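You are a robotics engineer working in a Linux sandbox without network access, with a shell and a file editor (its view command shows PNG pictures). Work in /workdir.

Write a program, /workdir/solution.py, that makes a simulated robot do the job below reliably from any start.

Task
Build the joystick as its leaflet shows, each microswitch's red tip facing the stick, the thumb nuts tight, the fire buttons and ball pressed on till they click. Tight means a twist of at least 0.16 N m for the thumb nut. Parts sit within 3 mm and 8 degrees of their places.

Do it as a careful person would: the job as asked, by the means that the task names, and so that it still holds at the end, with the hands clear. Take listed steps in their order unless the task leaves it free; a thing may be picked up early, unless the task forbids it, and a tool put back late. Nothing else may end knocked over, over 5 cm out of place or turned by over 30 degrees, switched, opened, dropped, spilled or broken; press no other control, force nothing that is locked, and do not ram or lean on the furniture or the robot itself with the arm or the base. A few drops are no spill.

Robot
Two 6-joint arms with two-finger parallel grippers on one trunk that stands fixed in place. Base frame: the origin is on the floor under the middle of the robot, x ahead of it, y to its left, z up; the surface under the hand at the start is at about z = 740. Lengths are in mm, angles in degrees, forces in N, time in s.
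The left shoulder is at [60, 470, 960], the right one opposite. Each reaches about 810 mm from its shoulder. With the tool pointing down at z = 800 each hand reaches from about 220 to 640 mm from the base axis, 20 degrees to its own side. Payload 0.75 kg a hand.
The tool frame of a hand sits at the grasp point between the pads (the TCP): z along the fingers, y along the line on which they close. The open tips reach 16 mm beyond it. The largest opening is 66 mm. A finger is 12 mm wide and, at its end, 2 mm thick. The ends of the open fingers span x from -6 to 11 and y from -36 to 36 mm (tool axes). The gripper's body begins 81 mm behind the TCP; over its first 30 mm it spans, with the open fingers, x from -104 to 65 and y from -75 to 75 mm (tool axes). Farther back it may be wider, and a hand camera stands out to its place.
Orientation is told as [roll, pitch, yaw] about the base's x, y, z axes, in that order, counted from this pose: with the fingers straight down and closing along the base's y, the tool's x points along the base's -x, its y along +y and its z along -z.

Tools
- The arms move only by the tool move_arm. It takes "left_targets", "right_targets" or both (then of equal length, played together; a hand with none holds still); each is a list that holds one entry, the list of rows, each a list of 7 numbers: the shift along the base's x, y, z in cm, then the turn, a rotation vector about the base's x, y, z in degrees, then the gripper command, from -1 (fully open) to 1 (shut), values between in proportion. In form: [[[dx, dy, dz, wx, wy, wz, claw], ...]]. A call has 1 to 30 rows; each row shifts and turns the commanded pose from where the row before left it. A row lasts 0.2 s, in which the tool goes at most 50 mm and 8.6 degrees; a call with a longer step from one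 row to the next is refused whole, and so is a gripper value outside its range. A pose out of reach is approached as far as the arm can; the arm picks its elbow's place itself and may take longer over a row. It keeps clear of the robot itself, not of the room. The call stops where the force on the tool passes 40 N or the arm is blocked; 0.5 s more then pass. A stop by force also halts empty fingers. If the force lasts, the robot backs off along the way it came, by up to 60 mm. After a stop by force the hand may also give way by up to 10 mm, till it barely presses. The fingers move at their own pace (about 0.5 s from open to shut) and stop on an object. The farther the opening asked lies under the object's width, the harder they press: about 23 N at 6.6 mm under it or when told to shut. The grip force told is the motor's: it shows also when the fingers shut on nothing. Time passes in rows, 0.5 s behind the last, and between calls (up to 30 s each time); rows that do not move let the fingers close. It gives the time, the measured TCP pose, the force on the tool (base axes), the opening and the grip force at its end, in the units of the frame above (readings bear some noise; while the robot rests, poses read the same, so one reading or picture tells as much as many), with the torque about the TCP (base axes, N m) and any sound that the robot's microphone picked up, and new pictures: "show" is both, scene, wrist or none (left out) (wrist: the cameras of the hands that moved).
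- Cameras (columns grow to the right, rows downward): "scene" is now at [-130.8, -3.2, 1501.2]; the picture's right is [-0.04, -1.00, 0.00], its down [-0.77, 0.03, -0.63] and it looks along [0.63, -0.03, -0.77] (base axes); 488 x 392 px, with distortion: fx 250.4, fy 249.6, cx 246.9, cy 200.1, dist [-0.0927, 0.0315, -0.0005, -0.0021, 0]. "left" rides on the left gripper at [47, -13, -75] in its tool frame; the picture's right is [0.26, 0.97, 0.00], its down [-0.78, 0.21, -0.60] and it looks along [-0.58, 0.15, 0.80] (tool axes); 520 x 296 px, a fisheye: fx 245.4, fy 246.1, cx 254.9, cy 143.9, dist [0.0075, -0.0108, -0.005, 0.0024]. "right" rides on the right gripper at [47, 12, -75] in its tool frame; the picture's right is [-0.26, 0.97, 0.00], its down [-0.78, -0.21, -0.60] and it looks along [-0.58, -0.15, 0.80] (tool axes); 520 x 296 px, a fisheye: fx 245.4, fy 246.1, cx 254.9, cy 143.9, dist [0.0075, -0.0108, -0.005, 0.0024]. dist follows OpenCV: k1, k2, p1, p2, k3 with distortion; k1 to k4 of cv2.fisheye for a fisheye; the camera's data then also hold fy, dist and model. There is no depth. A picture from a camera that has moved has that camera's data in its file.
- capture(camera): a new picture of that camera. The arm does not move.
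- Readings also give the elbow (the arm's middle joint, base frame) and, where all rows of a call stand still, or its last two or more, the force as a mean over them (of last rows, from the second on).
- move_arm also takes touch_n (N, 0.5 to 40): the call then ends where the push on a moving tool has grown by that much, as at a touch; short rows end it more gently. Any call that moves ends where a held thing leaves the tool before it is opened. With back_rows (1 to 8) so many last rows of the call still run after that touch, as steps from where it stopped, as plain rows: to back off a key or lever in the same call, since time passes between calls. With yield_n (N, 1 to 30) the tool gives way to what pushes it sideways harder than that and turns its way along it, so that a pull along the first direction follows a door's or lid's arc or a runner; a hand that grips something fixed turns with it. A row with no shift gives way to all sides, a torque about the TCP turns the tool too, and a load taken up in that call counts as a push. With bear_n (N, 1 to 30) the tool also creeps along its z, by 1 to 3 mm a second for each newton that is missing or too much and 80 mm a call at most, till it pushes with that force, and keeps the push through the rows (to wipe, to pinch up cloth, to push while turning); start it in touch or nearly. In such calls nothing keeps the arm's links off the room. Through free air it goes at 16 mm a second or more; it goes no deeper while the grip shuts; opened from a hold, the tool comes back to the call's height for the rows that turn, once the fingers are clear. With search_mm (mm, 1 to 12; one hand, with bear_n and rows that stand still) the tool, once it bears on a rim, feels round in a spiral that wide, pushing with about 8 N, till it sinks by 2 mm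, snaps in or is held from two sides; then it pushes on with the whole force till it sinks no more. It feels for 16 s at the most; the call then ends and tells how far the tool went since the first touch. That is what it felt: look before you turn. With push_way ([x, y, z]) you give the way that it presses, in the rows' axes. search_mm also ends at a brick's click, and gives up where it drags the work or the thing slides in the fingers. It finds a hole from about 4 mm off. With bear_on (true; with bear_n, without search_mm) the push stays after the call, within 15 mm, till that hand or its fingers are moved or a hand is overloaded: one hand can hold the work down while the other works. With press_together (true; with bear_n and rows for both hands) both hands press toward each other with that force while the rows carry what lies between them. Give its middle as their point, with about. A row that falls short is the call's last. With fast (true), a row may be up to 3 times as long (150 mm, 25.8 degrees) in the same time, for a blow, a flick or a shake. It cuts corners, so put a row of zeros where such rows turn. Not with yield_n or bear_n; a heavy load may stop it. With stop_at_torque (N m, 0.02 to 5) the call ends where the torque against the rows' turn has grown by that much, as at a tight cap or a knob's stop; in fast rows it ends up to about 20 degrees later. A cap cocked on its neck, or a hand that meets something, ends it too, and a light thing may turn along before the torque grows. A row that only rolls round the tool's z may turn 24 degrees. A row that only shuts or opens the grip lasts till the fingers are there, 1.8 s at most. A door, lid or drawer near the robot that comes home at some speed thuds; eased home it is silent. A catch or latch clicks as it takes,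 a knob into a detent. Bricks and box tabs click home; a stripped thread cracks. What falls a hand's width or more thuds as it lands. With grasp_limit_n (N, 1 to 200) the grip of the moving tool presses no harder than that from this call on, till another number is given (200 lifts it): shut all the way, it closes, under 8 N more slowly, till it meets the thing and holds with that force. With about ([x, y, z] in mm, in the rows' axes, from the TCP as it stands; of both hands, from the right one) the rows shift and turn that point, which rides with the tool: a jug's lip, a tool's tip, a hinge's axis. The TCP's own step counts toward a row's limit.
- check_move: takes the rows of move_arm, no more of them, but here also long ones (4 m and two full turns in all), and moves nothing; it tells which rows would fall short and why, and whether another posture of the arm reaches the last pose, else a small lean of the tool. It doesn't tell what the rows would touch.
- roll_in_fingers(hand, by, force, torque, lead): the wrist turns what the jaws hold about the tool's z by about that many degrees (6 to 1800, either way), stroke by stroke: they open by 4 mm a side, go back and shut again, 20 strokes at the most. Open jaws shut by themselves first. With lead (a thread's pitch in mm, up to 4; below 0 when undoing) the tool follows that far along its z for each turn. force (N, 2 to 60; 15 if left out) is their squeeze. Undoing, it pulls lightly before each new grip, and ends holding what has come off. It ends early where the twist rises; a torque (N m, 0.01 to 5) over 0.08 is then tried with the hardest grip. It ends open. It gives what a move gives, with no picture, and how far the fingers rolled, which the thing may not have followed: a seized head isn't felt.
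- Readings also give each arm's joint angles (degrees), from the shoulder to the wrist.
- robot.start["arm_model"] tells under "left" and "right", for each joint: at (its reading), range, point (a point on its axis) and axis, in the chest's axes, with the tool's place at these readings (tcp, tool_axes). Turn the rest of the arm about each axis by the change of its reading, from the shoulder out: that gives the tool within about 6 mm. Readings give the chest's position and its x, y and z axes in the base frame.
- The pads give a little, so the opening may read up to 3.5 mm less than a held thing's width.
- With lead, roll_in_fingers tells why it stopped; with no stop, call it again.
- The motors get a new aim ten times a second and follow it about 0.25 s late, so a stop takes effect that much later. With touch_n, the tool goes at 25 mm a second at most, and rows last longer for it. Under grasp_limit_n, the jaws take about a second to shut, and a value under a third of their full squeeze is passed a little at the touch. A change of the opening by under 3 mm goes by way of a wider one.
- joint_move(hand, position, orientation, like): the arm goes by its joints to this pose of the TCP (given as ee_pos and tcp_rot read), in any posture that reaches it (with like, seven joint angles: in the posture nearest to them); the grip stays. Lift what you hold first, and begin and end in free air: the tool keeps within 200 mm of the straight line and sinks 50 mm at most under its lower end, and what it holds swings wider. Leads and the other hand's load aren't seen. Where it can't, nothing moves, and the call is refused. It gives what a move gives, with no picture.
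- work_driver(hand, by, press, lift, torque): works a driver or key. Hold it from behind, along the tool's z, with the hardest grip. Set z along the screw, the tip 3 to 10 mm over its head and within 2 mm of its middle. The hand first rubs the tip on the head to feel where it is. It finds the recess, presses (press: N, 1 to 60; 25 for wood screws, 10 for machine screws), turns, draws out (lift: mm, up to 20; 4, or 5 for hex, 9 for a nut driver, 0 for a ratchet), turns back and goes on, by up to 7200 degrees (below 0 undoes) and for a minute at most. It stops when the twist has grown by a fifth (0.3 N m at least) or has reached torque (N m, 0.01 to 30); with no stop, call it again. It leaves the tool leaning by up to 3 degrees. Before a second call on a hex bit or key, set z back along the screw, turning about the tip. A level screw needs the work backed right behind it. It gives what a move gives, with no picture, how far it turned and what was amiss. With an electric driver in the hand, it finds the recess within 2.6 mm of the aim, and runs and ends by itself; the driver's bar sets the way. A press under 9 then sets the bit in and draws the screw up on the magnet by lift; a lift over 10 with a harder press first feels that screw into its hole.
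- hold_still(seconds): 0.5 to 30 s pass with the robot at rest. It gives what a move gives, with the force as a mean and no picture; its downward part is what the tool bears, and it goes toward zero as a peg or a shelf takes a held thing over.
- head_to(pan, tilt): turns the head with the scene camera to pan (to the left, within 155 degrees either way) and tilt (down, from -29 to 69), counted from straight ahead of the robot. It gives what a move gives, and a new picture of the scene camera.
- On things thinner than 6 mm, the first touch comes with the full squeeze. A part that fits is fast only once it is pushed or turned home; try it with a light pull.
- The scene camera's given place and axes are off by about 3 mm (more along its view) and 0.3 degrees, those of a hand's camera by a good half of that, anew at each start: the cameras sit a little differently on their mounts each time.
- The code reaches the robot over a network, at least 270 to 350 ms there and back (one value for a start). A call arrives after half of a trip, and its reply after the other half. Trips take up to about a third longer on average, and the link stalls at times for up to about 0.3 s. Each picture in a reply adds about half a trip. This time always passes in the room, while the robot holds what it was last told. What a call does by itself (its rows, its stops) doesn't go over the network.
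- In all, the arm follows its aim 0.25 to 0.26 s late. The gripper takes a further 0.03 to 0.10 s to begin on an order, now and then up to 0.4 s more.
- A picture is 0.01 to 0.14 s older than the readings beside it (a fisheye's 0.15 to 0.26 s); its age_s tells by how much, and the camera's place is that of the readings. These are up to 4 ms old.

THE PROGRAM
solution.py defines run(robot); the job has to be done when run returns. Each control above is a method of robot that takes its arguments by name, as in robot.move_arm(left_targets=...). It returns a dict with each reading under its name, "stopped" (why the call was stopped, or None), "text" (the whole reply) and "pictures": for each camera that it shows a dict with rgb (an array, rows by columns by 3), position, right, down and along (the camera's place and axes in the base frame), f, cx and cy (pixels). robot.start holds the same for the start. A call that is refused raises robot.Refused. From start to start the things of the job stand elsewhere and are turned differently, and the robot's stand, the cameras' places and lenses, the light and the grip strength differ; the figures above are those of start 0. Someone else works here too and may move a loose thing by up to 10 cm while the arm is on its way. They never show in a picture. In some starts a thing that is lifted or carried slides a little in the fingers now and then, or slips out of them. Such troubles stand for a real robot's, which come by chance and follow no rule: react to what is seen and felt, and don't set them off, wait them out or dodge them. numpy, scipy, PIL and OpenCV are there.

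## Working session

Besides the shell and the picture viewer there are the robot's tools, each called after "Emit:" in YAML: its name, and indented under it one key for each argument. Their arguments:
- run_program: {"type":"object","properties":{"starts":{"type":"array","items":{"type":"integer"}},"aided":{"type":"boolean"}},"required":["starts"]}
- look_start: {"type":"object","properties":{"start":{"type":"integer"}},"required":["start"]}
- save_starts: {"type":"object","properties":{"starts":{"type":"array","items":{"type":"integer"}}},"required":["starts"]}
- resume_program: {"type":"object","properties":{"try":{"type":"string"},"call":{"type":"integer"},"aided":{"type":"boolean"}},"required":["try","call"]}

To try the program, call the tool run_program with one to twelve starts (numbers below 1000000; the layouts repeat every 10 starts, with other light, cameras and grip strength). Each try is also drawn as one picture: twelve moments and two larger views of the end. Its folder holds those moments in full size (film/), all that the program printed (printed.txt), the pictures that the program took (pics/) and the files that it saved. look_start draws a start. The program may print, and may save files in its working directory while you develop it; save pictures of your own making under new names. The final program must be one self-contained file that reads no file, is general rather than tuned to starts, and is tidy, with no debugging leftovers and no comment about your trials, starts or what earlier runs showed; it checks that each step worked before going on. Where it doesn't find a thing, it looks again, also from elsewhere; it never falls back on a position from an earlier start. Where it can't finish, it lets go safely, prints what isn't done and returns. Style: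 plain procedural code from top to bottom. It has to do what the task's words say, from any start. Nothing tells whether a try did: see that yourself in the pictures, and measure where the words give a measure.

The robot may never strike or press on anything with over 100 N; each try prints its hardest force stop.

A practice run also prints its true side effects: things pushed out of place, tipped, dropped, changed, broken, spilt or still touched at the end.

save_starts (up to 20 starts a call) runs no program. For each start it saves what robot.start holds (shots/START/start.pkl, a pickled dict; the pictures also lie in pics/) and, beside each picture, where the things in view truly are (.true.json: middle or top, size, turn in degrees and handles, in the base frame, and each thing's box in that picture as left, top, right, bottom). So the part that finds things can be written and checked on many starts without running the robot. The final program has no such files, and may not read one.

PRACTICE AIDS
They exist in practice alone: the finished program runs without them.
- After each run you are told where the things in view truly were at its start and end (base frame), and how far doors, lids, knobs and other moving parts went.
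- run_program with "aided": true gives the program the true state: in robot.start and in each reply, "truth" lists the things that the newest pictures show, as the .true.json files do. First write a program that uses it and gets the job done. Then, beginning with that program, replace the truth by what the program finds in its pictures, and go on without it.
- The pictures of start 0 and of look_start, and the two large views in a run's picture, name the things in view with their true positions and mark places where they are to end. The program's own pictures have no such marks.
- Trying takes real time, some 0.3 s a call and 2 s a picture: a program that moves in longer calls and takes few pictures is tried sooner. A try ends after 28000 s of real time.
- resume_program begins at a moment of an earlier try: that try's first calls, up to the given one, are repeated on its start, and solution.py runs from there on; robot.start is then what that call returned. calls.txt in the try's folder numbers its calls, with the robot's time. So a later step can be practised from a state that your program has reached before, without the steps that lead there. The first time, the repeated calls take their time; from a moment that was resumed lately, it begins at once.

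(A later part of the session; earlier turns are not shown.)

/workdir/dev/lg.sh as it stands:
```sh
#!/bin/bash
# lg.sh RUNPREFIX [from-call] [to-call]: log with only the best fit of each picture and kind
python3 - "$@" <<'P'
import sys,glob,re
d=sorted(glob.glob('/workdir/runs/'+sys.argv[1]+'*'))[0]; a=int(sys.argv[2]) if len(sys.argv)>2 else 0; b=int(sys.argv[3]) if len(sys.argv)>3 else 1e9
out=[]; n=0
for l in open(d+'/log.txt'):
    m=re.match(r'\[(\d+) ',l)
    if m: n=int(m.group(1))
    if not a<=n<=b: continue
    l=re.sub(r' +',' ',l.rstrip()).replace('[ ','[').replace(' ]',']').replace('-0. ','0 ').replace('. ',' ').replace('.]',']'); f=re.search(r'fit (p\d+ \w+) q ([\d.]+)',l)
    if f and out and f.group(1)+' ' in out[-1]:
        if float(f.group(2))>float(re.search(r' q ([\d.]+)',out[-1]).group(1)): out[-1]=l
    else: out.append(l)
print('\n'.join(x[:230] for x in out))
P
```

View /workdir/tmp/b.png

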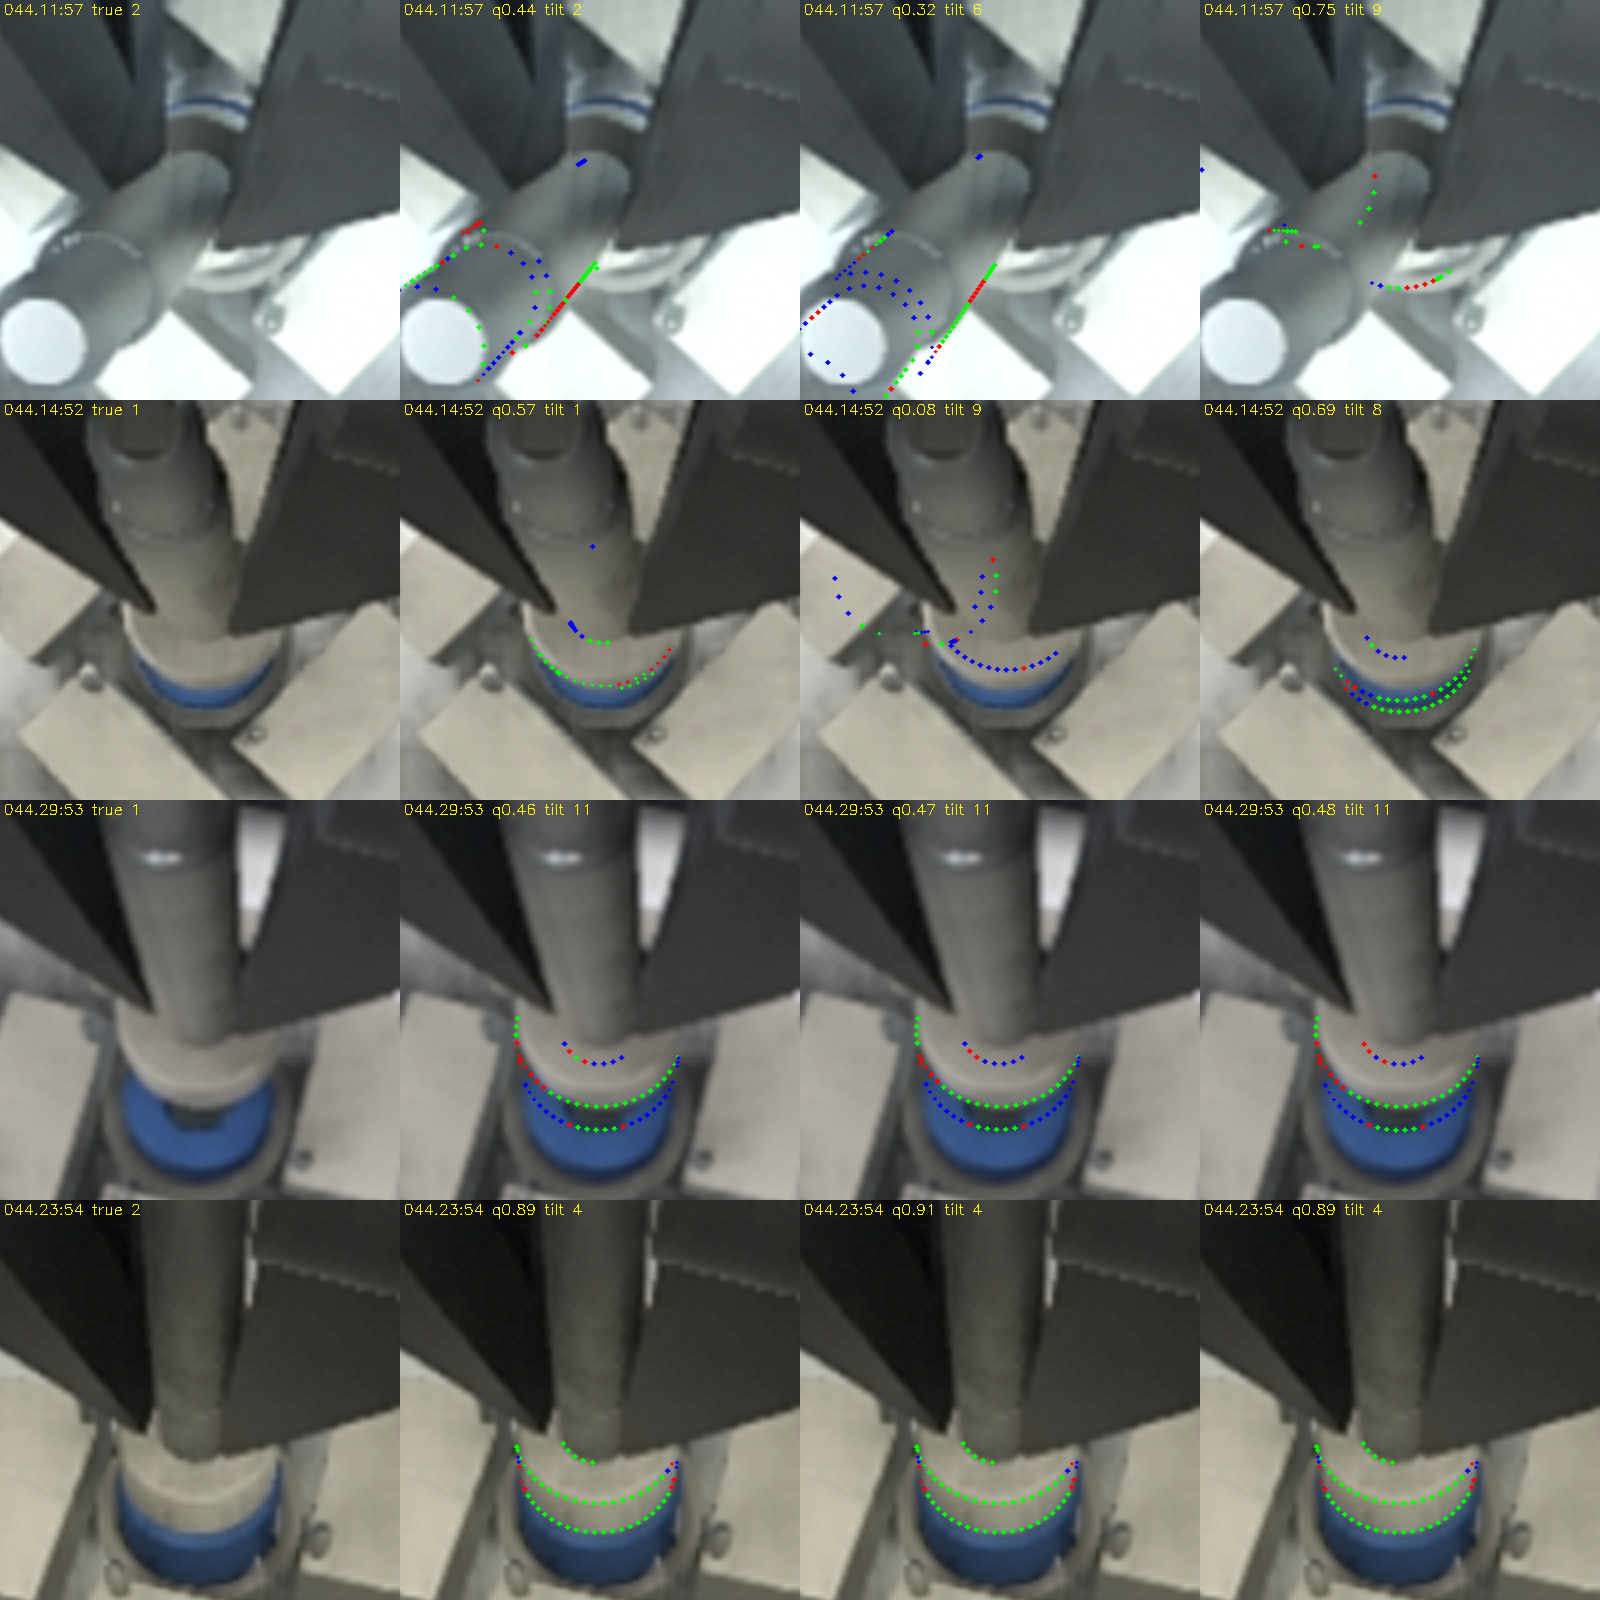

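View /workdir/tmp/a.png

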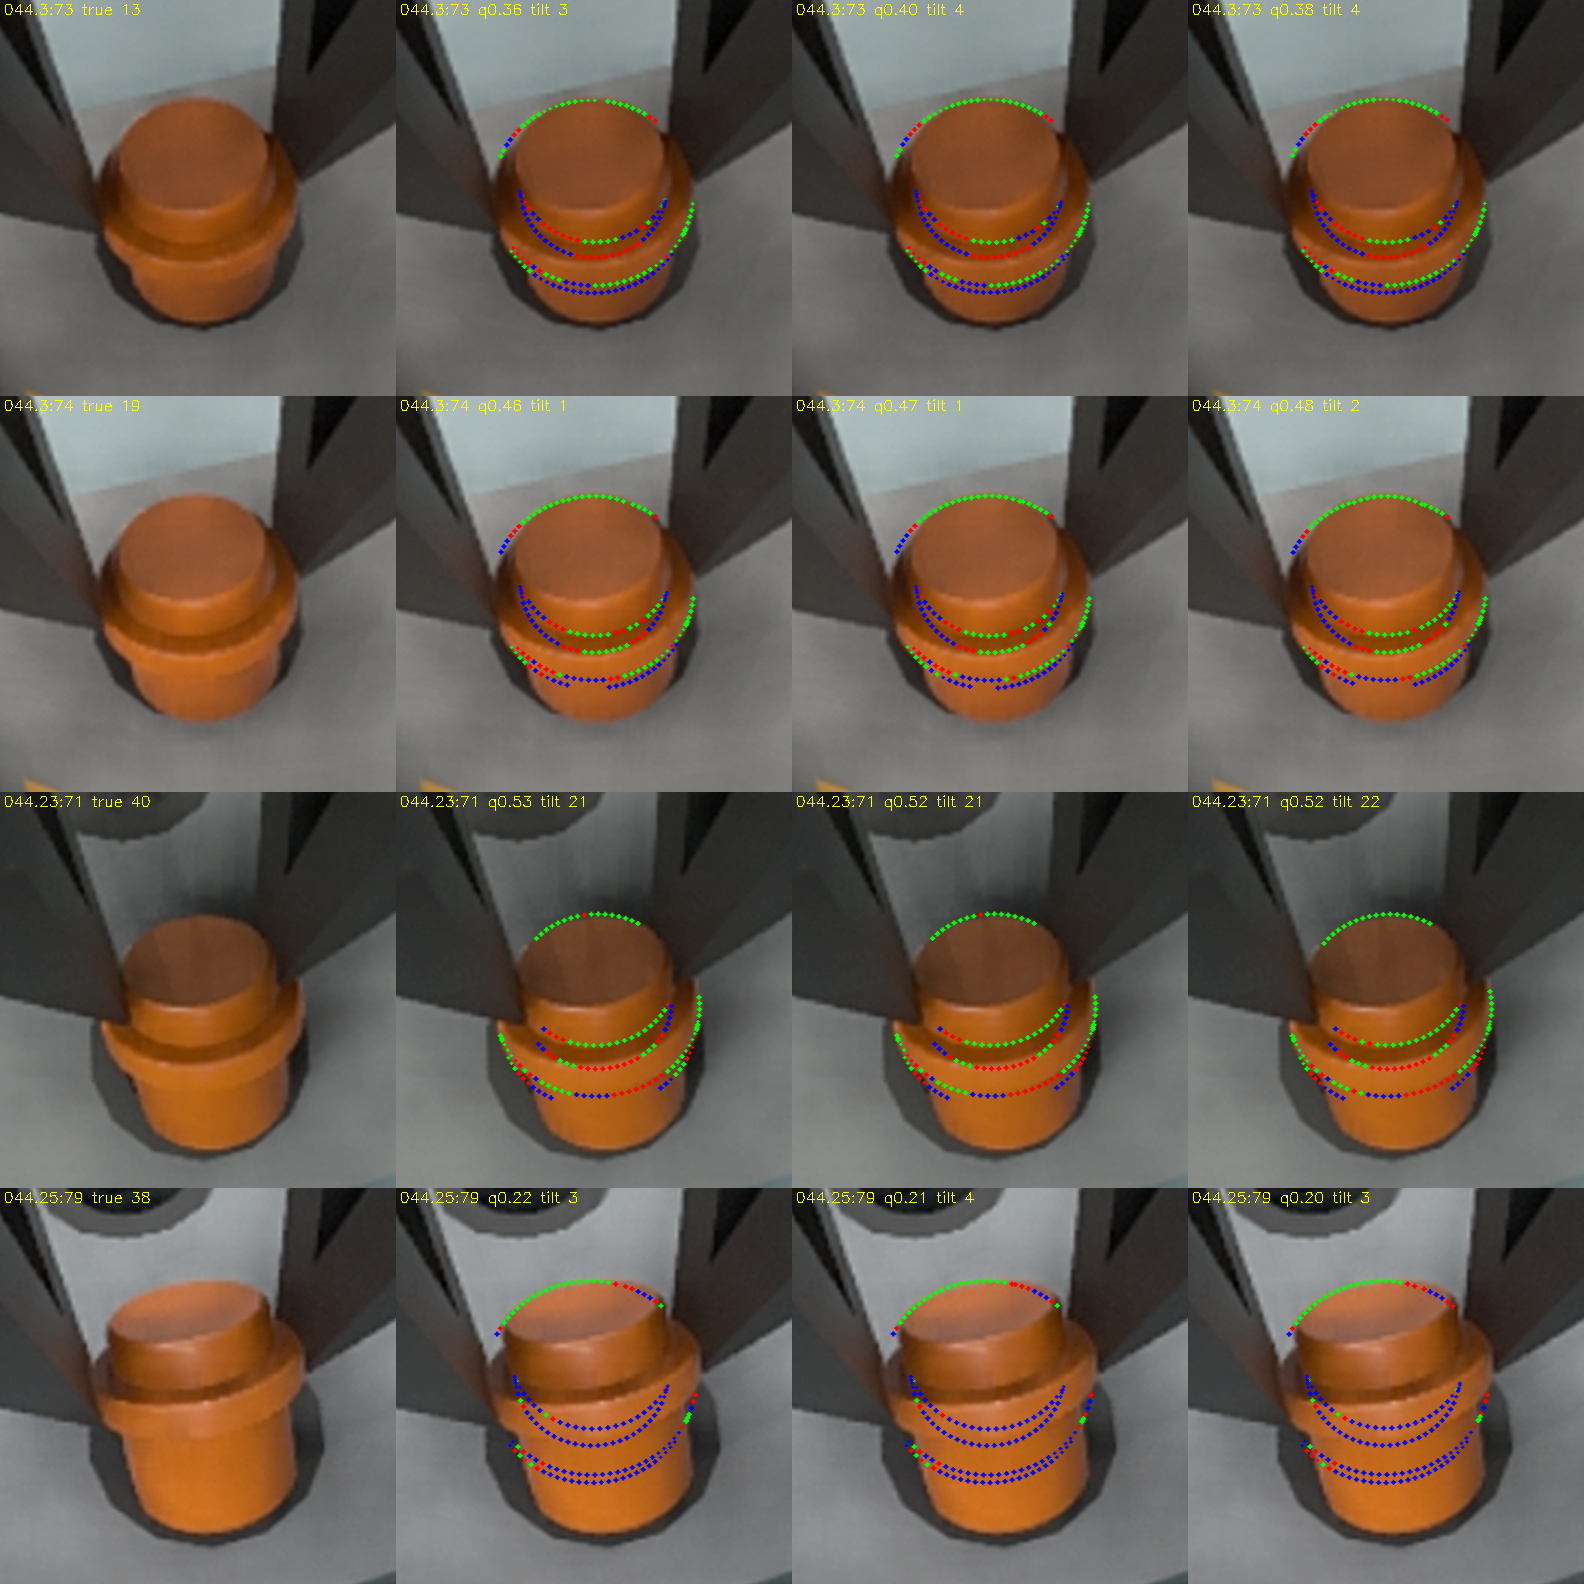

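```bash
cd /workdir && for d in runs/044_* runs/043_* runs/038_*; do echo -n "$(basename $d | sed s/_start/./): "; awk '/TAKE (left|right) button/{f=1; match($0,/tilt [0-9]+/); t=substr($0,RSTART+5,RLENGTH-5)} f&&/settle/{s=$0} f&&/taken, width/{sub(/.*-> /,"",s); printf "t%s w%s %s   ", t, $5, s; f=0}' $d/log.txt; echo; done | sed 's/  */ /g'
```

```text
044.11: t8 w19.80 [-0.4 0.3 0.8] 0 t8 w20.40 [-0.5 0.5 -1. ] 0 t0 w20.50 [-0.3 -0.5 0.8] 1 
044.14: t0 w20.00 [0.6 0.5 0. ] 2 t0 w20.60 [0. 0.6 1.2] 0 
044.16: t0 w20.40 [-0.3 0.1 -0.6] 1 t0 w20.60 [-0.8 0.5 0.3] 1 
044.17: t16 w20.40 [-0.2 0.8 0.7] 0 t0 w20.80 [ 0.1 0.1 -0.2] 1 
044.20: t8 w20.50 [-0.3 0.4 -0.7] 0 t24 w20.20 [ 0.3 -0. -0.2] 1 
044.23: t16 w20.30 [-1.4 -1.1 -2.8] 2 t0 w20.50 [-0.2 -0.2 0.3] 0 
044.25: t32 w26.70 [-0.5 0.6 0. ] 1 t0 w26.90 [-0.2 -0.2 -1.8] 2 t24 w20.10 [ 2. -1.8 1.8] 2 
044.28: t8 w20.60 [-0.1 0.3 1.2] 0 t0 w20.60 [-0.9 -0.2 0.5] 0 t0 w20.20 [-0.1 -0.9 0.5] 0 
044.29: t0 w20.30 [ 0.4 -0.8 0. ] 0 t24 w19.90 [ 0.8 0.2 -0.7] 2 
044.3: t16 w20.30 [-0. 0.1 -1. ] 1 t0 w27.20 [ 0.1 -0.5 -1.2] 0 
044.6: t0 w20.30 [ 0.6 -0. 1. ] 0 t0 w20.10 [-0.3 0.3 1.1] 0 t0 w20.20 [-0.5 0.3 -0.1] 1 
044.7: t16 w20.30 [-0.6 0.8 -0.2] 1 t0 w20.60 [ 0.8 -0.1 0.7] 1 
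043.10: t8 w26.80 [-0.2 0.8 -0.4] 0 t32 w20.00 [-0. -0.5 1.6] 2 t0 w20.70 [ 0.5 -0.1 0.5] 0 
043.11: t8 w20.10 [0.8 1. 3.3] 2 t16 w20.60 [-0.9 -0.2 0.7] 0 t0 w20.50 [ 0.4 -0.6 0.2] 0 
043.12: t0 w20.10 [0.6 0.5 0.5] 1 t0 w27.20 [-0. 0.6 -0.3] 0 
043.16: 
043.17: t16 w20.70 [ 0.2 0.2 -0.3] 2 t0 w20.30 [-0.3 -0.8 1.4] 0 t0 w20.10 [-0. -0.1 -0.5] 1 t0 w20.90 [-1. -0.1 -0.1] 1 
043.20: t8 w20.50 [-0.1 -0.3 0.6] 0 t24 w20.00 [-0.4 0.1 -0.2] 1 
043.21: t8 w20.00 [ 0.2 0.4 -0.3] 0 t16 w20.60 [-0.8 0.5 0.3] 0 t0 w20.50 [-0.5 -0.7 0.7] 1 
043.22: t0 w26.80 [0.1 0.1 0.4] 2 t0 w20.10 [-0.5 0. 1.3] 0 
043.23: 
043.25: t32 w26.90 [ 0.1 -0.6 -0.5] 2 t0 w20.40 [0.4 0.8 1.3] 1 t24 w20.50 [-0.2 -0.8 0.6] 1 
043.26: t0 w20.50 [-0.3 -0.2 0.6] 0 t0 w20.20 [ 0.4 0.5 -0.8] 0 
043.28: t8 w20.60 [-0.8 -0.1 -0.6] 2 t0 w20.10 [-0.1 0.3 1. ] 0 
038.10: 
038.11: t8 w26.90 [ 0.2 0.2 -0.2] 2 
038.12: 
038.13: t16 w20.30 [-0.2 -0.7 -0.9] 2 t0 w20.40 [-0. -0.2 1. ] 0 
038.14: t0 w20.40 [ 0.4 -0. 0.9] 1 t0 w20.50 [-0.8 -0.2 0.8] 0 t0 w20.30 [ 0.1 -0.3 0.9] 0 t0 w20.00 [-0.3 -0.5 0.8] 0 
038.15: t32 w20.00 [ 0.4 -0.2 0.4] 1 t0 w20.30 [-0.6 -0.3 1.2] 0 t24 w20.30 [ 0.5 -0.4 0.6] 2 
038.16: 
038.17: 
038.18: t8 w20.70 [0.3 0.7 0.7] 2 t0 w20.60 [0.3 0.3 0.3] 1 
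038.19: t0 w20.50 [1. 0.8 1. ] 2 t48 w20.60 [0. 0.9 0.6] 1 t0 w20.40 [-0.3 -0.2 0.4] 1 
038.24: t0 w20.10 [0. 0.2 1.4] 0 t0 w20.20 [-0.3 -0.5 -0.8] 2 t0 w20.30 [-0.2 0.4 0.1] 2 t0 w20.00 [ 0.8 0.3 -0.4] 1 
038.27: 
```

```bash
cd /workdir && grep -h -B3 -A8 "LOST" runs/0[34]*_*/log.txt | grep "LOST\|LANDED\|taken\|CALL" | cut -c1-210 | head -40; grep -l LOST runs/*/log.txt; dev/lg.sh 044_start25 320 576 | grep -v "fit p\|settle\|SURVEY" | cut -c1-150 | head -30
```

```text
[479 1240]  taken, width 22.20 force [-0.2, 0.3, -7.1]
[480 1243]   CALL move_arm {} stopped in row 9 (right hand): the held thing left the tool; the commanded pose is now the |  
[480 1243] LOST nut at [ 615.5 -310.4  788.2]
[482 1248] LANDED [([275.0, -117.0, 791.0], -6.0, 0), ([663.0, -312.0, 747.0], -133.0, 0)]
[61 173]  taken, width 2.60 force [-2.0, 0.1, -8.2]
[62 175]   CALL move_arm {} stopped in row 4 (right hand): the held thing left the tool; the commanded pose is now the |  
[62 175] LOST case at [ 504.7 -213.   785.3]
[64 179] LANDED [([489.0, -223.0, 765.0], 24.0, 0)]
[883 2158]   CALL move_arm {} stopped in row 7 (right hand): the held thing left the tool; the commanded pose is now the |  
[883 2158] LOST button at [203.1 -82.2 773.5]
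[885 2163] LANDED [([227.0, -81.0, 798.0], -110.0, 180), ([253.0, -96.0, 798.0], 154.0, 80)]
[241 584]  taken, width 44.30 force [7.7, 6.2, -6.6]
[242 585]   CALL move_arm {} stopped in row 1 (right hand): the held thing left the tool; the commanded pose is now the |  
[242 585] LOST cover at [ 594.7 -101.5  760.4]
[245 593] LANDED [([596.0, -119.0, 747.0], -87.0, 0)]
[277 667]  taken, width 20.60 force [-2.5, -0.8, -6.8]
[278 673]   CALL move_arm {} stopped in row 25 (right hand): the held thing left the tool; the commanded pose is now th |  
[278 673] LOST button at [322.8 -86.6 816.3]
[280 677] LANDED [([436.0, -133.0, 754.0], -85.0, 0), ([265.0, -87.0, 781.0], 101.0, 0)]
runs/038_start13/log.txt
runs/038_start16/log.txt
runs/043_start17/log.txt
runs/044_start25/log.txt
runs/044_start28/log.txt
[321 781] LAY [470 -120 740 0 0]
[330 807] examine right button [490 -124.6 740 0 180] None [([476.0, -120.0, 754.0], 58.0, 80)]
[333 819] examine left button [592.9 81.1 740 0 180] [578 82.9 740 0 -180] [([578.0, 84.0, 754.0], 176.0, 0)]
[333 819] TAKE left button cost 1.2 tilt 24 at [578 82.9 740 0 165] q [-40 -21 43 14 47 147]
[343 842] taken, width 20.10 force [5.7, -5.5, -6.9]
[343 842] CHECKPOINT put_button_343
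[345 849] HELD p85 button touched False tilt 0.31 foot [-10.2 0.2 40.2] true [([245.0, -78.0, 813.0], -168.0, 1)]
[345 849] ENTER button left [44 -27 26.5 0 -90] err [1.8 -2.6 30.5] in hand [-10.2 0.2 40.2] q [-80 -29 45 25 71 92]
[347 852] HELD p86 button touched False tilt 0.27 foot [-10.2 0.2 40.1] true [([248.0, -78.0, 803.0], -169.0, 1)]
[347 852] INJECT [-2.6 0]
[349 855] lined [1.3 0.2 21.3] 2
[350 857] at [1 0.5 16] F [-1 6 5]
[351 859] at [2.6 2.1 16.2] F [4 -24 -3]
[352 861] at [3.1 2.6 16] F [1 -3 8]
[353 862] HELD p87 button touched True tilt 0.73 foot [-10.4 0.3 40] true [([247.0, -80.0, 798.0], -169.0, 2)]
[353 862] rub 1.20
[354 869] at [-0.7 2.1 9.8] F [3 -6 2]
[355 871] at [0.3 2.1 5] F [-1 2 3]
[356 872] at [1 2.5 -0.4] F [0 -2 6]
[356 872] IN [1 2.5 -0.4]
[357 874] CALL move_arm {} | ['heard: snap']
[357 874] BEAR 6 [1.7 -17.7 13.2] [44.4 -20.5 52] clicks 1
[360 879] CHECKPOINT home_button_360
[362 881] FITTED button [-0.1 0.1 -2.1 -0.2 0.3 0] true [1 0 14.5] yaw 12 tilt 0 case [276.0, -34.0] -90.00
[362 881] DONE button
[362 881] CHECKPOINT done_button_362
[366 895] examine right button [490 -124.6 740 0 180] None [([476.0, -120.0, 754.0], 58.0, 80)]
[368 900] examine right button [644.3 -458.9 740 0 90] None [([476.0, -120.0, 754.0], 58.0, 80)]
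[371 911] examine left button [297.2 148.3 740 0 180] None [([248.0, -78.0, 781.0], -168.0, 0)]
[374 922] examine right button [399.1 -14.8 740 0 180] None [([476.0, -120.0, 754.0], 58.0, 80)]
```

```bash
cd /workdir && wc -l src/*.py
```

```text
   75 src/a_pose.py
  225 src/b_arm.py
  199 src/c_edge.py
  100 src/d_things.py
  142 src/e_sight.py
  224 src/f_room.py
  120 src/g_plan.py
  196 src/h_take.py
  150 src/i_setup.py
  155 src/j_fit.py
  159 src/k_finish.py
  134 src/l_job.py
 1879 total
```

```bash
cd /workdir && cat src/h_take.py src/j_fit.py
```

```text
# ------------------------------------------------------------------------ finding, taking, laying down

LARGE = ("case", "cover", "gate")
TALL = ("shaft", "button")
GOOD_FIT = dict(case=0.62, cover=0.4, gate=0.5, shaft=0.4, nut=0.62, button=0.5, washer=0.55, bush=0.6, switch=0.62, ball=0.6)


def lying_height(kind):
    return TABLE + GATE_HEIGHT * (kind == "gate" and not now["gate taken"])


def candidates(kind, pic, blobs, near):
    """Guesses at a thing's pose from a picture's patches: the likely ones first, among those the nearest to a place."""
    eye, guesses = pic["pose"][:3, 3], []
    middle = lying_height(kind) + HULL[kind][:, 2].max() / 2

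    def rank(blob):
        shunned = sum(norm(blob["at"] - place) < 30 for place in now["shunned"])
        return max(unlikeness(kind, blob), 5) + norm(blob["at"] - near) / 100 + 6 * shunned

    for blob in sorted(blobs, key=rank):
        at = blob["at"] - (blob["at"] - eye[:2]) * (middle - TABLE - 6) / (eye[2] - TABLE)
        taken = [distance(FOOTPRINT, apply(inv(known["case"]), (*at, TABLE + 5))) < 8] if "case" in known and kind != "case" else []
        if unlikeness(kind, blob) < 30 and not any(taken + [norm(at - T[:2, 3]) < 15 for T in guesses]):
            guesses.append(flat(*at, lying_height(kind), blob["yaw"]))
    return guesses


def reach_to(hand, T):
    return norm(T[:2, 3] - arms[hand]["shoulder"][:2])


def nearest_hand(T):
    return min(HANDS, key=lambda hand: (bool(arms[hand]["held"]), reach_to(hand, T)))


def examine(hand, kind, guess, heading=None, sure=False):
    """Look at a place from close by. Gives the thing's pose if it lies there. Views of the case also calibrate the arm."""
    park(OTHER[hand])
    pic = look_at(hand, guess[:3, 3] + (45 if kind == "case" and is_built("shaft") else 10) * UP, 1.45 if kind in LARGE else 1.1, heading)
    if kind in ("case", "gate"):
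        yaws = [turn + flip for turn in ((-4, 0, 4) if sure else range(-10, 11, 4)) for flip in ((0,) if sure or kind == "gate" else (0, 180))]
    else:
        yaws = [0] if kind in ROUND else range(0, 360, 5 if kind == "cover" else 12)
    solids, doubt = (assembly(), (10, 10, 10, 3, 3, 8)) if kind == "case" else (SOLIDS[kind], (8, 8, 0.5, 0.3, 0.3, 8))
    T, quality, information = locate(pic, solids, [guess @ flat(0, 0, 0, yaw) for yaw in yaws], 38, doubt)
    if quality < GOOD_FIT["cover" if kind == "case" and is_built("cover") else kind]:
        return None
    if kind == "case" and not built:
        T = add_sighting(hand, pic, T, information, now["case moves"])
    if kind == "gate" and not now["gate taken"]:
        stand = SOLIDS["rest"] + moved(SOLIDS["shaft"], SHAFT_ON_REST) * (not now["shaft taken"])
        T = max(T @ TURNS["gate"], key=lambda M: fit(pic, stand, M, (1, 1, 1, 0.5, 0.5, 1), (3, 2), [(SOLIDS["gate"], T)])[1])
        known["rest"] = T
    trim_map(pic, T)
    return flat(*T[:2, 3], guess[2, 3], yaw_of(T))


def guesses_at(kind, near):
    """Places where a thing may lie: as the head sees the table, and then as the hands see it from above."""
    if kind == "case" and "case was" in now:
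        near = now["case was"][:2, 3]
        turned = [flat(*near, TABLE, yaw_of(now["case was"]) + turn) for turn in range(-49, 50, 7)]
        T = locate(now["scene"], assembly(), turned, 130, (8, 8, 0.5, 0.3, 0.3, 8))[0]
        yield flat(*T[:2, 3], TABLE, yaw_of(T))
    yield from candidates(kind, now["scene"], now["blobs"], near)[:6]
    for place in sorted(itertools.product((330, 540), range(-280, 500, 180)), key=lambda place: norm(np.subtract(place, near))):
        hand = nearest_hand(flat(*place))
        park(OTHER[hand])
        pic = look_at(hand, np.r_[place, TABLE], 2.2)
        yield from candidates(kind, pic, blobs_in(top_view(pic, np.subtract(place, 140), (280, 280), 2.0)), place)[:2]


def find(kind, near=(300, 0)):
    """The pose of a thing: the patches that look like it are examined in turn."""
    for guess in guesses_at(kind, near):
        T = examine(nearest_hand(guess), kind, guess)
        if T is not None:
            explain(apply(T, HULL[kind]))
            return T
    raise Trouble(f"no {kind} is to be seen")


def lose_case():
    now["case was"] = known.pop("case")
    raise Trouble("the case is not where it was")


def study_case(hand, turns):
    """Calibrate an arm by views of the case from several sides."""
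    out = known["case"][:2, 3] - arms[hand]["shoulder"][:2]
    seen = 0
    for turn in turns:
        T = examine(hand, "case", known["case"], np.degrees(np.arctan2(out[1], out[0])) + turn, sure=True)
        if T is not None:
            known["case"], seen = T, seen + 1
    if seen < 2:
        lose_case()


def is_gripped(hand):
    way = arms[hand]["held"]["way"]
    return way["least"] < opening(hand) < way["opening"] - 3


def check_grip(hand):
    if not is_gripped(hand):
        lose_thing(hand)


def grip(hand, kind, way, pose, lift):
    """Shut the fingers on a thing that has this pose in the tool frame, and lift it."""
    start = tool(hand)
    set_fingers(hand, 0)
    arms[hand]["held"] = dict(kind=kind, way=way, pose=pose, gripped=pose, touched=False)
    if is_gripped(hand) and lift:
        glide(hand, raised(start, lift), pace=0.15)
    if not is_gripped(hand) or (lift and tool(hand)[2, 3] < start[2, 3] + lift / 3):
        if kind == "case" and is_gripped(hand):
            now["lifting range"] = reach_to(hand, start @ pose) - 15
        glide(hand, start, pace=0.15, free=False)
        let_go(hand, way["opening"])
        raise Trouble(f"the {kind} did not come up")


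def take(plan, lift=22):
    """Check a thing's place from just above it, grip it and lift it."""
    hand, kind, way, T = plan["hand"], plan["kind"], plan["way"], plan["at"]
    hover = 26 if kind in ("case", "ball") else 16
    view = raised(T @ plan["grip"], 54 if kind == "shaft" else hover + 12)
    view[:2, 3] += 1.6 * max(inv(plan["grip"])[0, 3] - 15, 0) * unit(view[:2, 0])   # the thing's foot is in the picture
    park(OTHER[hand])
    arms[hand]["claw"] = claw_for(way["opening"] + 14)
    travel(hand, solve(hand, view))
    solids = assembly() if kind == "case" else SOLIDS[kind]
    seen, quality, _ = locate(snap(hand), solids, [T], 12, (4, 4, 0.4, 0.3, 0.3, 4), bodies(kind))
    if quality < 0.7 * GOOD_FIT[kind]:
        known.pop("rest" if kind in ("shaft", "gate") else kind, None)
        raise Trouble(f"the {kind} is not where it was")
    goal = flat(*seen[:3, 3], yaw_of(T if kind in ROUND else seen)) @ plan["grip"]
    arms[hand]["claw"] = claw_for(way["opening"])
    glide(hand, raised(goal, hover))
    settle(hand, raised(goal, hover), 1.5, tries=2)
    glide(hand, raised(goal, 0.5), pace=0.2)
    settle(hand, goal, 1.0, tries=2)
    missed = apply(inv(tool(hand)), apply(goal, TIP)) - TIP
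    if norm(missed) > 5:
        raise Trouble(f"the fingers did not get down to the {kind}")
    grip(hand, kind, way, frame(missed * (1, 0, 1)) @ inv(plan["grip"]), lift)
    now[kind + " taken"] = True


def see_held(hand, pic):
    """Correct the pose of the thing in the fingers by a picture. Unless it has plainly slid, it is near where it was gripped.
    A tall thing that has been set on a rim may have tipped about the line on which the fingers close."""
    held = arms[hand]["held"]
    kind, others, pivot = held["kind"], bodies(held["kind"]), apply(inv(held["gripped"]), np.subtract(TIP, (0, 0, 4)))
    if held["touched"] and kind in TALL:
        tipped = [tool(hand) @ held["pose"] @ frame(pivot, (0, angle, 0)) @ frame(-pivot) for angle in (0, -10, 10)]
        fits = [fit(pic, SOLIDS[kind], T, (0.2, 0.2, 0.2, 0.4, 8, 1), (8, 5, 3, 2, 2), others, pivot) for T in tipped]
        T, quality, shown = max(fits, key=lambda found: found[1] + 0.1 * (found is fits[0]))
    else:
        T, quality, shown = fit(pic, SOLIDS[kind], tool(hand) @ held["gripped"], (1.5, 1.5, 0.4, 0.7, 0.7, 1.5), (6, 4, 3, 2, 2), others, pivot)
    doubt = (3, 3, 2, 6, 6, 3) if kind in ("switch", "gate", "cover") else (3, 3, 0.5 if kind in ("shaft", "washer") else 2, 0.7, 0.7, 1)
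    slid, better, _ = fit(pic, SOLIDS[kind], tool(hand) @ held["pose"], doubt, (10, 6, 4, 3, 2, 2), others, pivot)
    if shown.any() and max(quality, better) < 0.5 * GOOD_FIT[kind]:
        raise Trouble(f"the {kind} has slid in the fingers")
    if better > quality + 0.12:
        T, held["gripped"] = slid, inv(tool(hand)) @ slid
    held["pose"] = inv(tool(hand)) @ T


def let_go(hand, width, rise=30):
    """Open the fingers and raise them. Fingers that open against something would take it along, and are eased first."""
    set_fingers(hand, width)
    arms[hand]["held"] = None
    goal = raised(tool(hand), rise)
    for _ in range(4):
        if opening(hand) < min(width, 65) - 2.5:
            set_fingers(hand, opening(hand) - 0.2)
            glide(hand, raised(tool(hand), 5), pace=0.1, free=False)
            set_fingers(hand, width)
    glide(hand, goal, pace=0.3)


def lay_down(hand, place):
    """Lay the held thing on the table."""
    held = arms[hand]["held"]
    travel(hand, solve(hand, raised(place, 15) @ inv(held["pose"])))
    check_grip(hand)
    goal = place @ inv(held["pose"])
    goal = raised(goal, max(0, TABLE + 1 - apply(goal, hand_points(held["way"]["opening"])[0])[:, 2].min()))
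    glide(hand, raised(goal, -1), pace=0.1, free=False)
    let_go(hand, held["way"]["opening"])


# ------------------------------------------------------------------------------------- fitting a part

STROKE = 220.0   # how far the wrist turns a nut at a time


def see_case(hand, pic, seat):
    """Correct the case's pose, most of all about a seat, by a picture."""
    held = arms[hand]["held"]
    others = [(SOLIDS[held["kind"]], tool(hand) @ held["pose"])] if held else []
    guess = flat(*known["case"][:2, 3], TABLE, yaw_of(known["case"]))
    T, quality, _ = fit(pic, assembly(), guess, (3, 3, 0.8 if is_built("cover") else 1.5, 0.4, 0.4, 2), (8, 5, 3, 2, 2), others, seat[:3, 3])
    if quality < (0.35 if is_built("cover") else 0.45):
        lose_case()
    known["case"] = T


def over(hand, seat, height):
    """The tool pose that has the held part at a height above its seat."""
    return known["case"] @ flat(0, 0, height) @ seat @ inv(arms[hand]["held"]["pose"])


def part_error(hand, seat):
    """Where the held part is from its seat, in the case's axes."""
    return (inv(known["case"]) @ tool(hand) @ arms[hand]["held"]["pose"])[:3, 3] - seat[:3, 3]


def look_down(hand, seat):
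    check_grip(hand)
    pic = snap(hand)
    see_held(hand, pic)
    held = arms[hand]["held"]
    if held["kind"] != "cover":
        see_case(hand, pic, seat)
    if "floor" in held:
        known["case"] = raised(known["case"], height_of(hand, seat) - (tool(hand) @ held["gripped"])[2, 3] + held["floor"])


def swung(hand, q, drop):
    """Joint angles after the shoulder alone has lowered the tool. While the other joints rest, they cannot jerk it aside."""
    return q - np.eye(6)[1] * drop / jacobian(hand, q, TIP)[2, 1]


def wrist_turns(hand, q, error, point):
    """The turns of the wrist's joints that, with a swing of the shoulder, shift a point and yaw the tool as wanted."""
    return np.r_[0, 0, 0, np.linalg.solve(jacobian(hand, q, point)[np.ix_([0, 1, 2, 5], [1, 3, 4, 5])], error)[1:]]


def amends(hand, goal):
    point, T = arms[hand]["held"]["pose"][:3, 3], tool(hand)
    yaw = 0 if arms[hand]["held"]["kind"] in ROUND else turn_of(goal @ inv(T))[2]
    return wrist_turns(hand, joints(hand), np.r_[apply(goal, point) - apply(T, point), yaw], point)


def line_up(hand, goal):
    """Turn the wrist's joints till a swing of the shoulder would bring the held part to where it is in the goal pose."""
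    for _ in range(3):
        change = amends(hand, goal)
        change *= np.abs(change) > [1, 1, 1, 0.17, 0.15, 0.5]
        if change.any():
            step_to(hand, joints(hand) + change)


def height_of(hand, seat):
    return part_error(hand, seat)[2]


def sink(hand, seat, floor):
    """Lower the held part to a height over its seat, gently at first and faster while it follows. Tells how high it stays."""
    stride, stalls = 3.5, 0
    while stalls < 2 and height_of(hand, seat) > floor + 0.7:
        height = height_of(hand, seat)
        glide(hand, over(hand, seat, max(height - stride, floor - 2)), pace=0.15, free=False)
        stride, stalls = (min(2 * stride, 12), 0) if height - height_of(hand, seat) > 1.2 else (4.5, stalls + 1)
    return height_of(hand, seat)


def rub(hand, seat, radius, push):
    """Slide the held part round in a spiral about its seat's middle, bearing on it lightly."""
    held = arms[hand]["held"]
    size = np.abs(HULL[held["kind"]][:, :2]).max()
    middle = swung(hand, joints(hand) + amends(hand, over(hand, seat, height_of(hand, seat))), push)
    grown = np.sqrt(np.linspace(0.02, 1, 26))
    spiral = [np.r_[radius * k * spin(2, 1080 * k)[:2, 0], 0, 25 / size * k * np.sin(i * 1.1)] for i, k in enumerate(grown)]
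    step_to(hand, [middle + wrist_turns(hand, middle, offset, held["pose"][:3, 3]) for offset in spiral] + [middle], free=False)


def feel_floor(hand, seat):
    """Set the held nut on the cover beside its stud: the step into its thread is too small to be told without this level."""
    held, beside = arms[hand]["held"], flat(0, 23) @ seat
    glide(hand, over(hand, beside, 14))
    glide(hand, over(hand, beside, 3), pace=0.15)
    for _ in range(4):
        height = height_of(hand, beside)
        step_to(hand, swung(hand, joints(hand), 3.5), pace=0.1, free=False)
        if height - height_of(hand, beside) < 1.5:
            break
    held["floor"] = (tool(hand) @ held["gripped"])[2, 3]
    known["case"] = raised(known["case"], height_of(hand, beside))
    glide(hand, over(hand, beside, 17), pace=0.2)
    glide(hand, over(hand, seat, 17))


def start_thread(hand, seat):
    """Turn the held nut on its stud. If it does not sink, it is turned back. Tells whether it has caught."""
    roll = joints(hand)[5]
    step_to(hand, np.r_[swung(hand, joints(hand), 1.5)[:5], min(roll + STROKE, 160)], free=False)
    if height_of(hand, seat) < STEPS["nut"]["home"]:
        return True
    step_to(hand, np.r_[joints(hand)[:5], roll], free=False)
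    return False


def push_in(hand, seat, radius):
    """Lower a part that has begun to go in. Tells whether it is home; a tall one may instead be tipping in the fingers."""
    held = arms[hand]["held"]
    entry, home, release = (STEPS[held["kind"]][name] for name in ("entry", "home", "release"))
    for tries in range(3):
        height = sink(hand, seat, release)
        if held["kind"] in TALL and height > 3:
            see_held(hand, snap(hand))
            if tilt_of(tool(hand) @ held["pose"]) > 7:
                return False
        if height < home + tries * (entry - home) / 5:
            return True
        rub(hand, seat, radius, 2.5)
    return False


def enter(hand, seat):
    """Feel about the seat's middle till the held part goes in."""
    held = arms[hand]["held"]
    kind, entry = held["kind"], STEPS[held["kind"]]["entry"]
    for radius in (1.2, 1.6, 2.2, 1.4, 2.6):
        if held["touched"] and kind in TALL:
            glide(hand, raised(tool(hand), entry + 9 - height_of(hand, seat)), pace=0.2)
        for _ in range(3):
            step_to(hand, swung(hand, solve(hand, over(hand, seat, entry)), -5.5), pace=0.2)
            look_down(hand, seat)
            if norm(part_error(hand, seat)[:2]) < 4 and 2 < height_of(hand, seat) - entry < 10:
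                break
        line_up(hand, over(hand, seat, entry))
        step_to(hand, swung(hand, joints(hand), height_of(hand, seat) - entry + 2), pace=0.1, free=False)
        held["touched"] = True
        for push in (2.5, 3.0):
            if height_of(hand, seat) > entry - 1.4:
                rub(hand, seat, radius, push)
        check_grip(hand)
        if kind == "nut":
            if height_of(hand, seat) < entry - 0.4 and start_thread(hand, seat):
                return
        elif height_of(hand, seat) < entry - 1.1 and push_in(hand, seat, radius):
            return
    raise Trouble(f"the {kind} does not go in")
```

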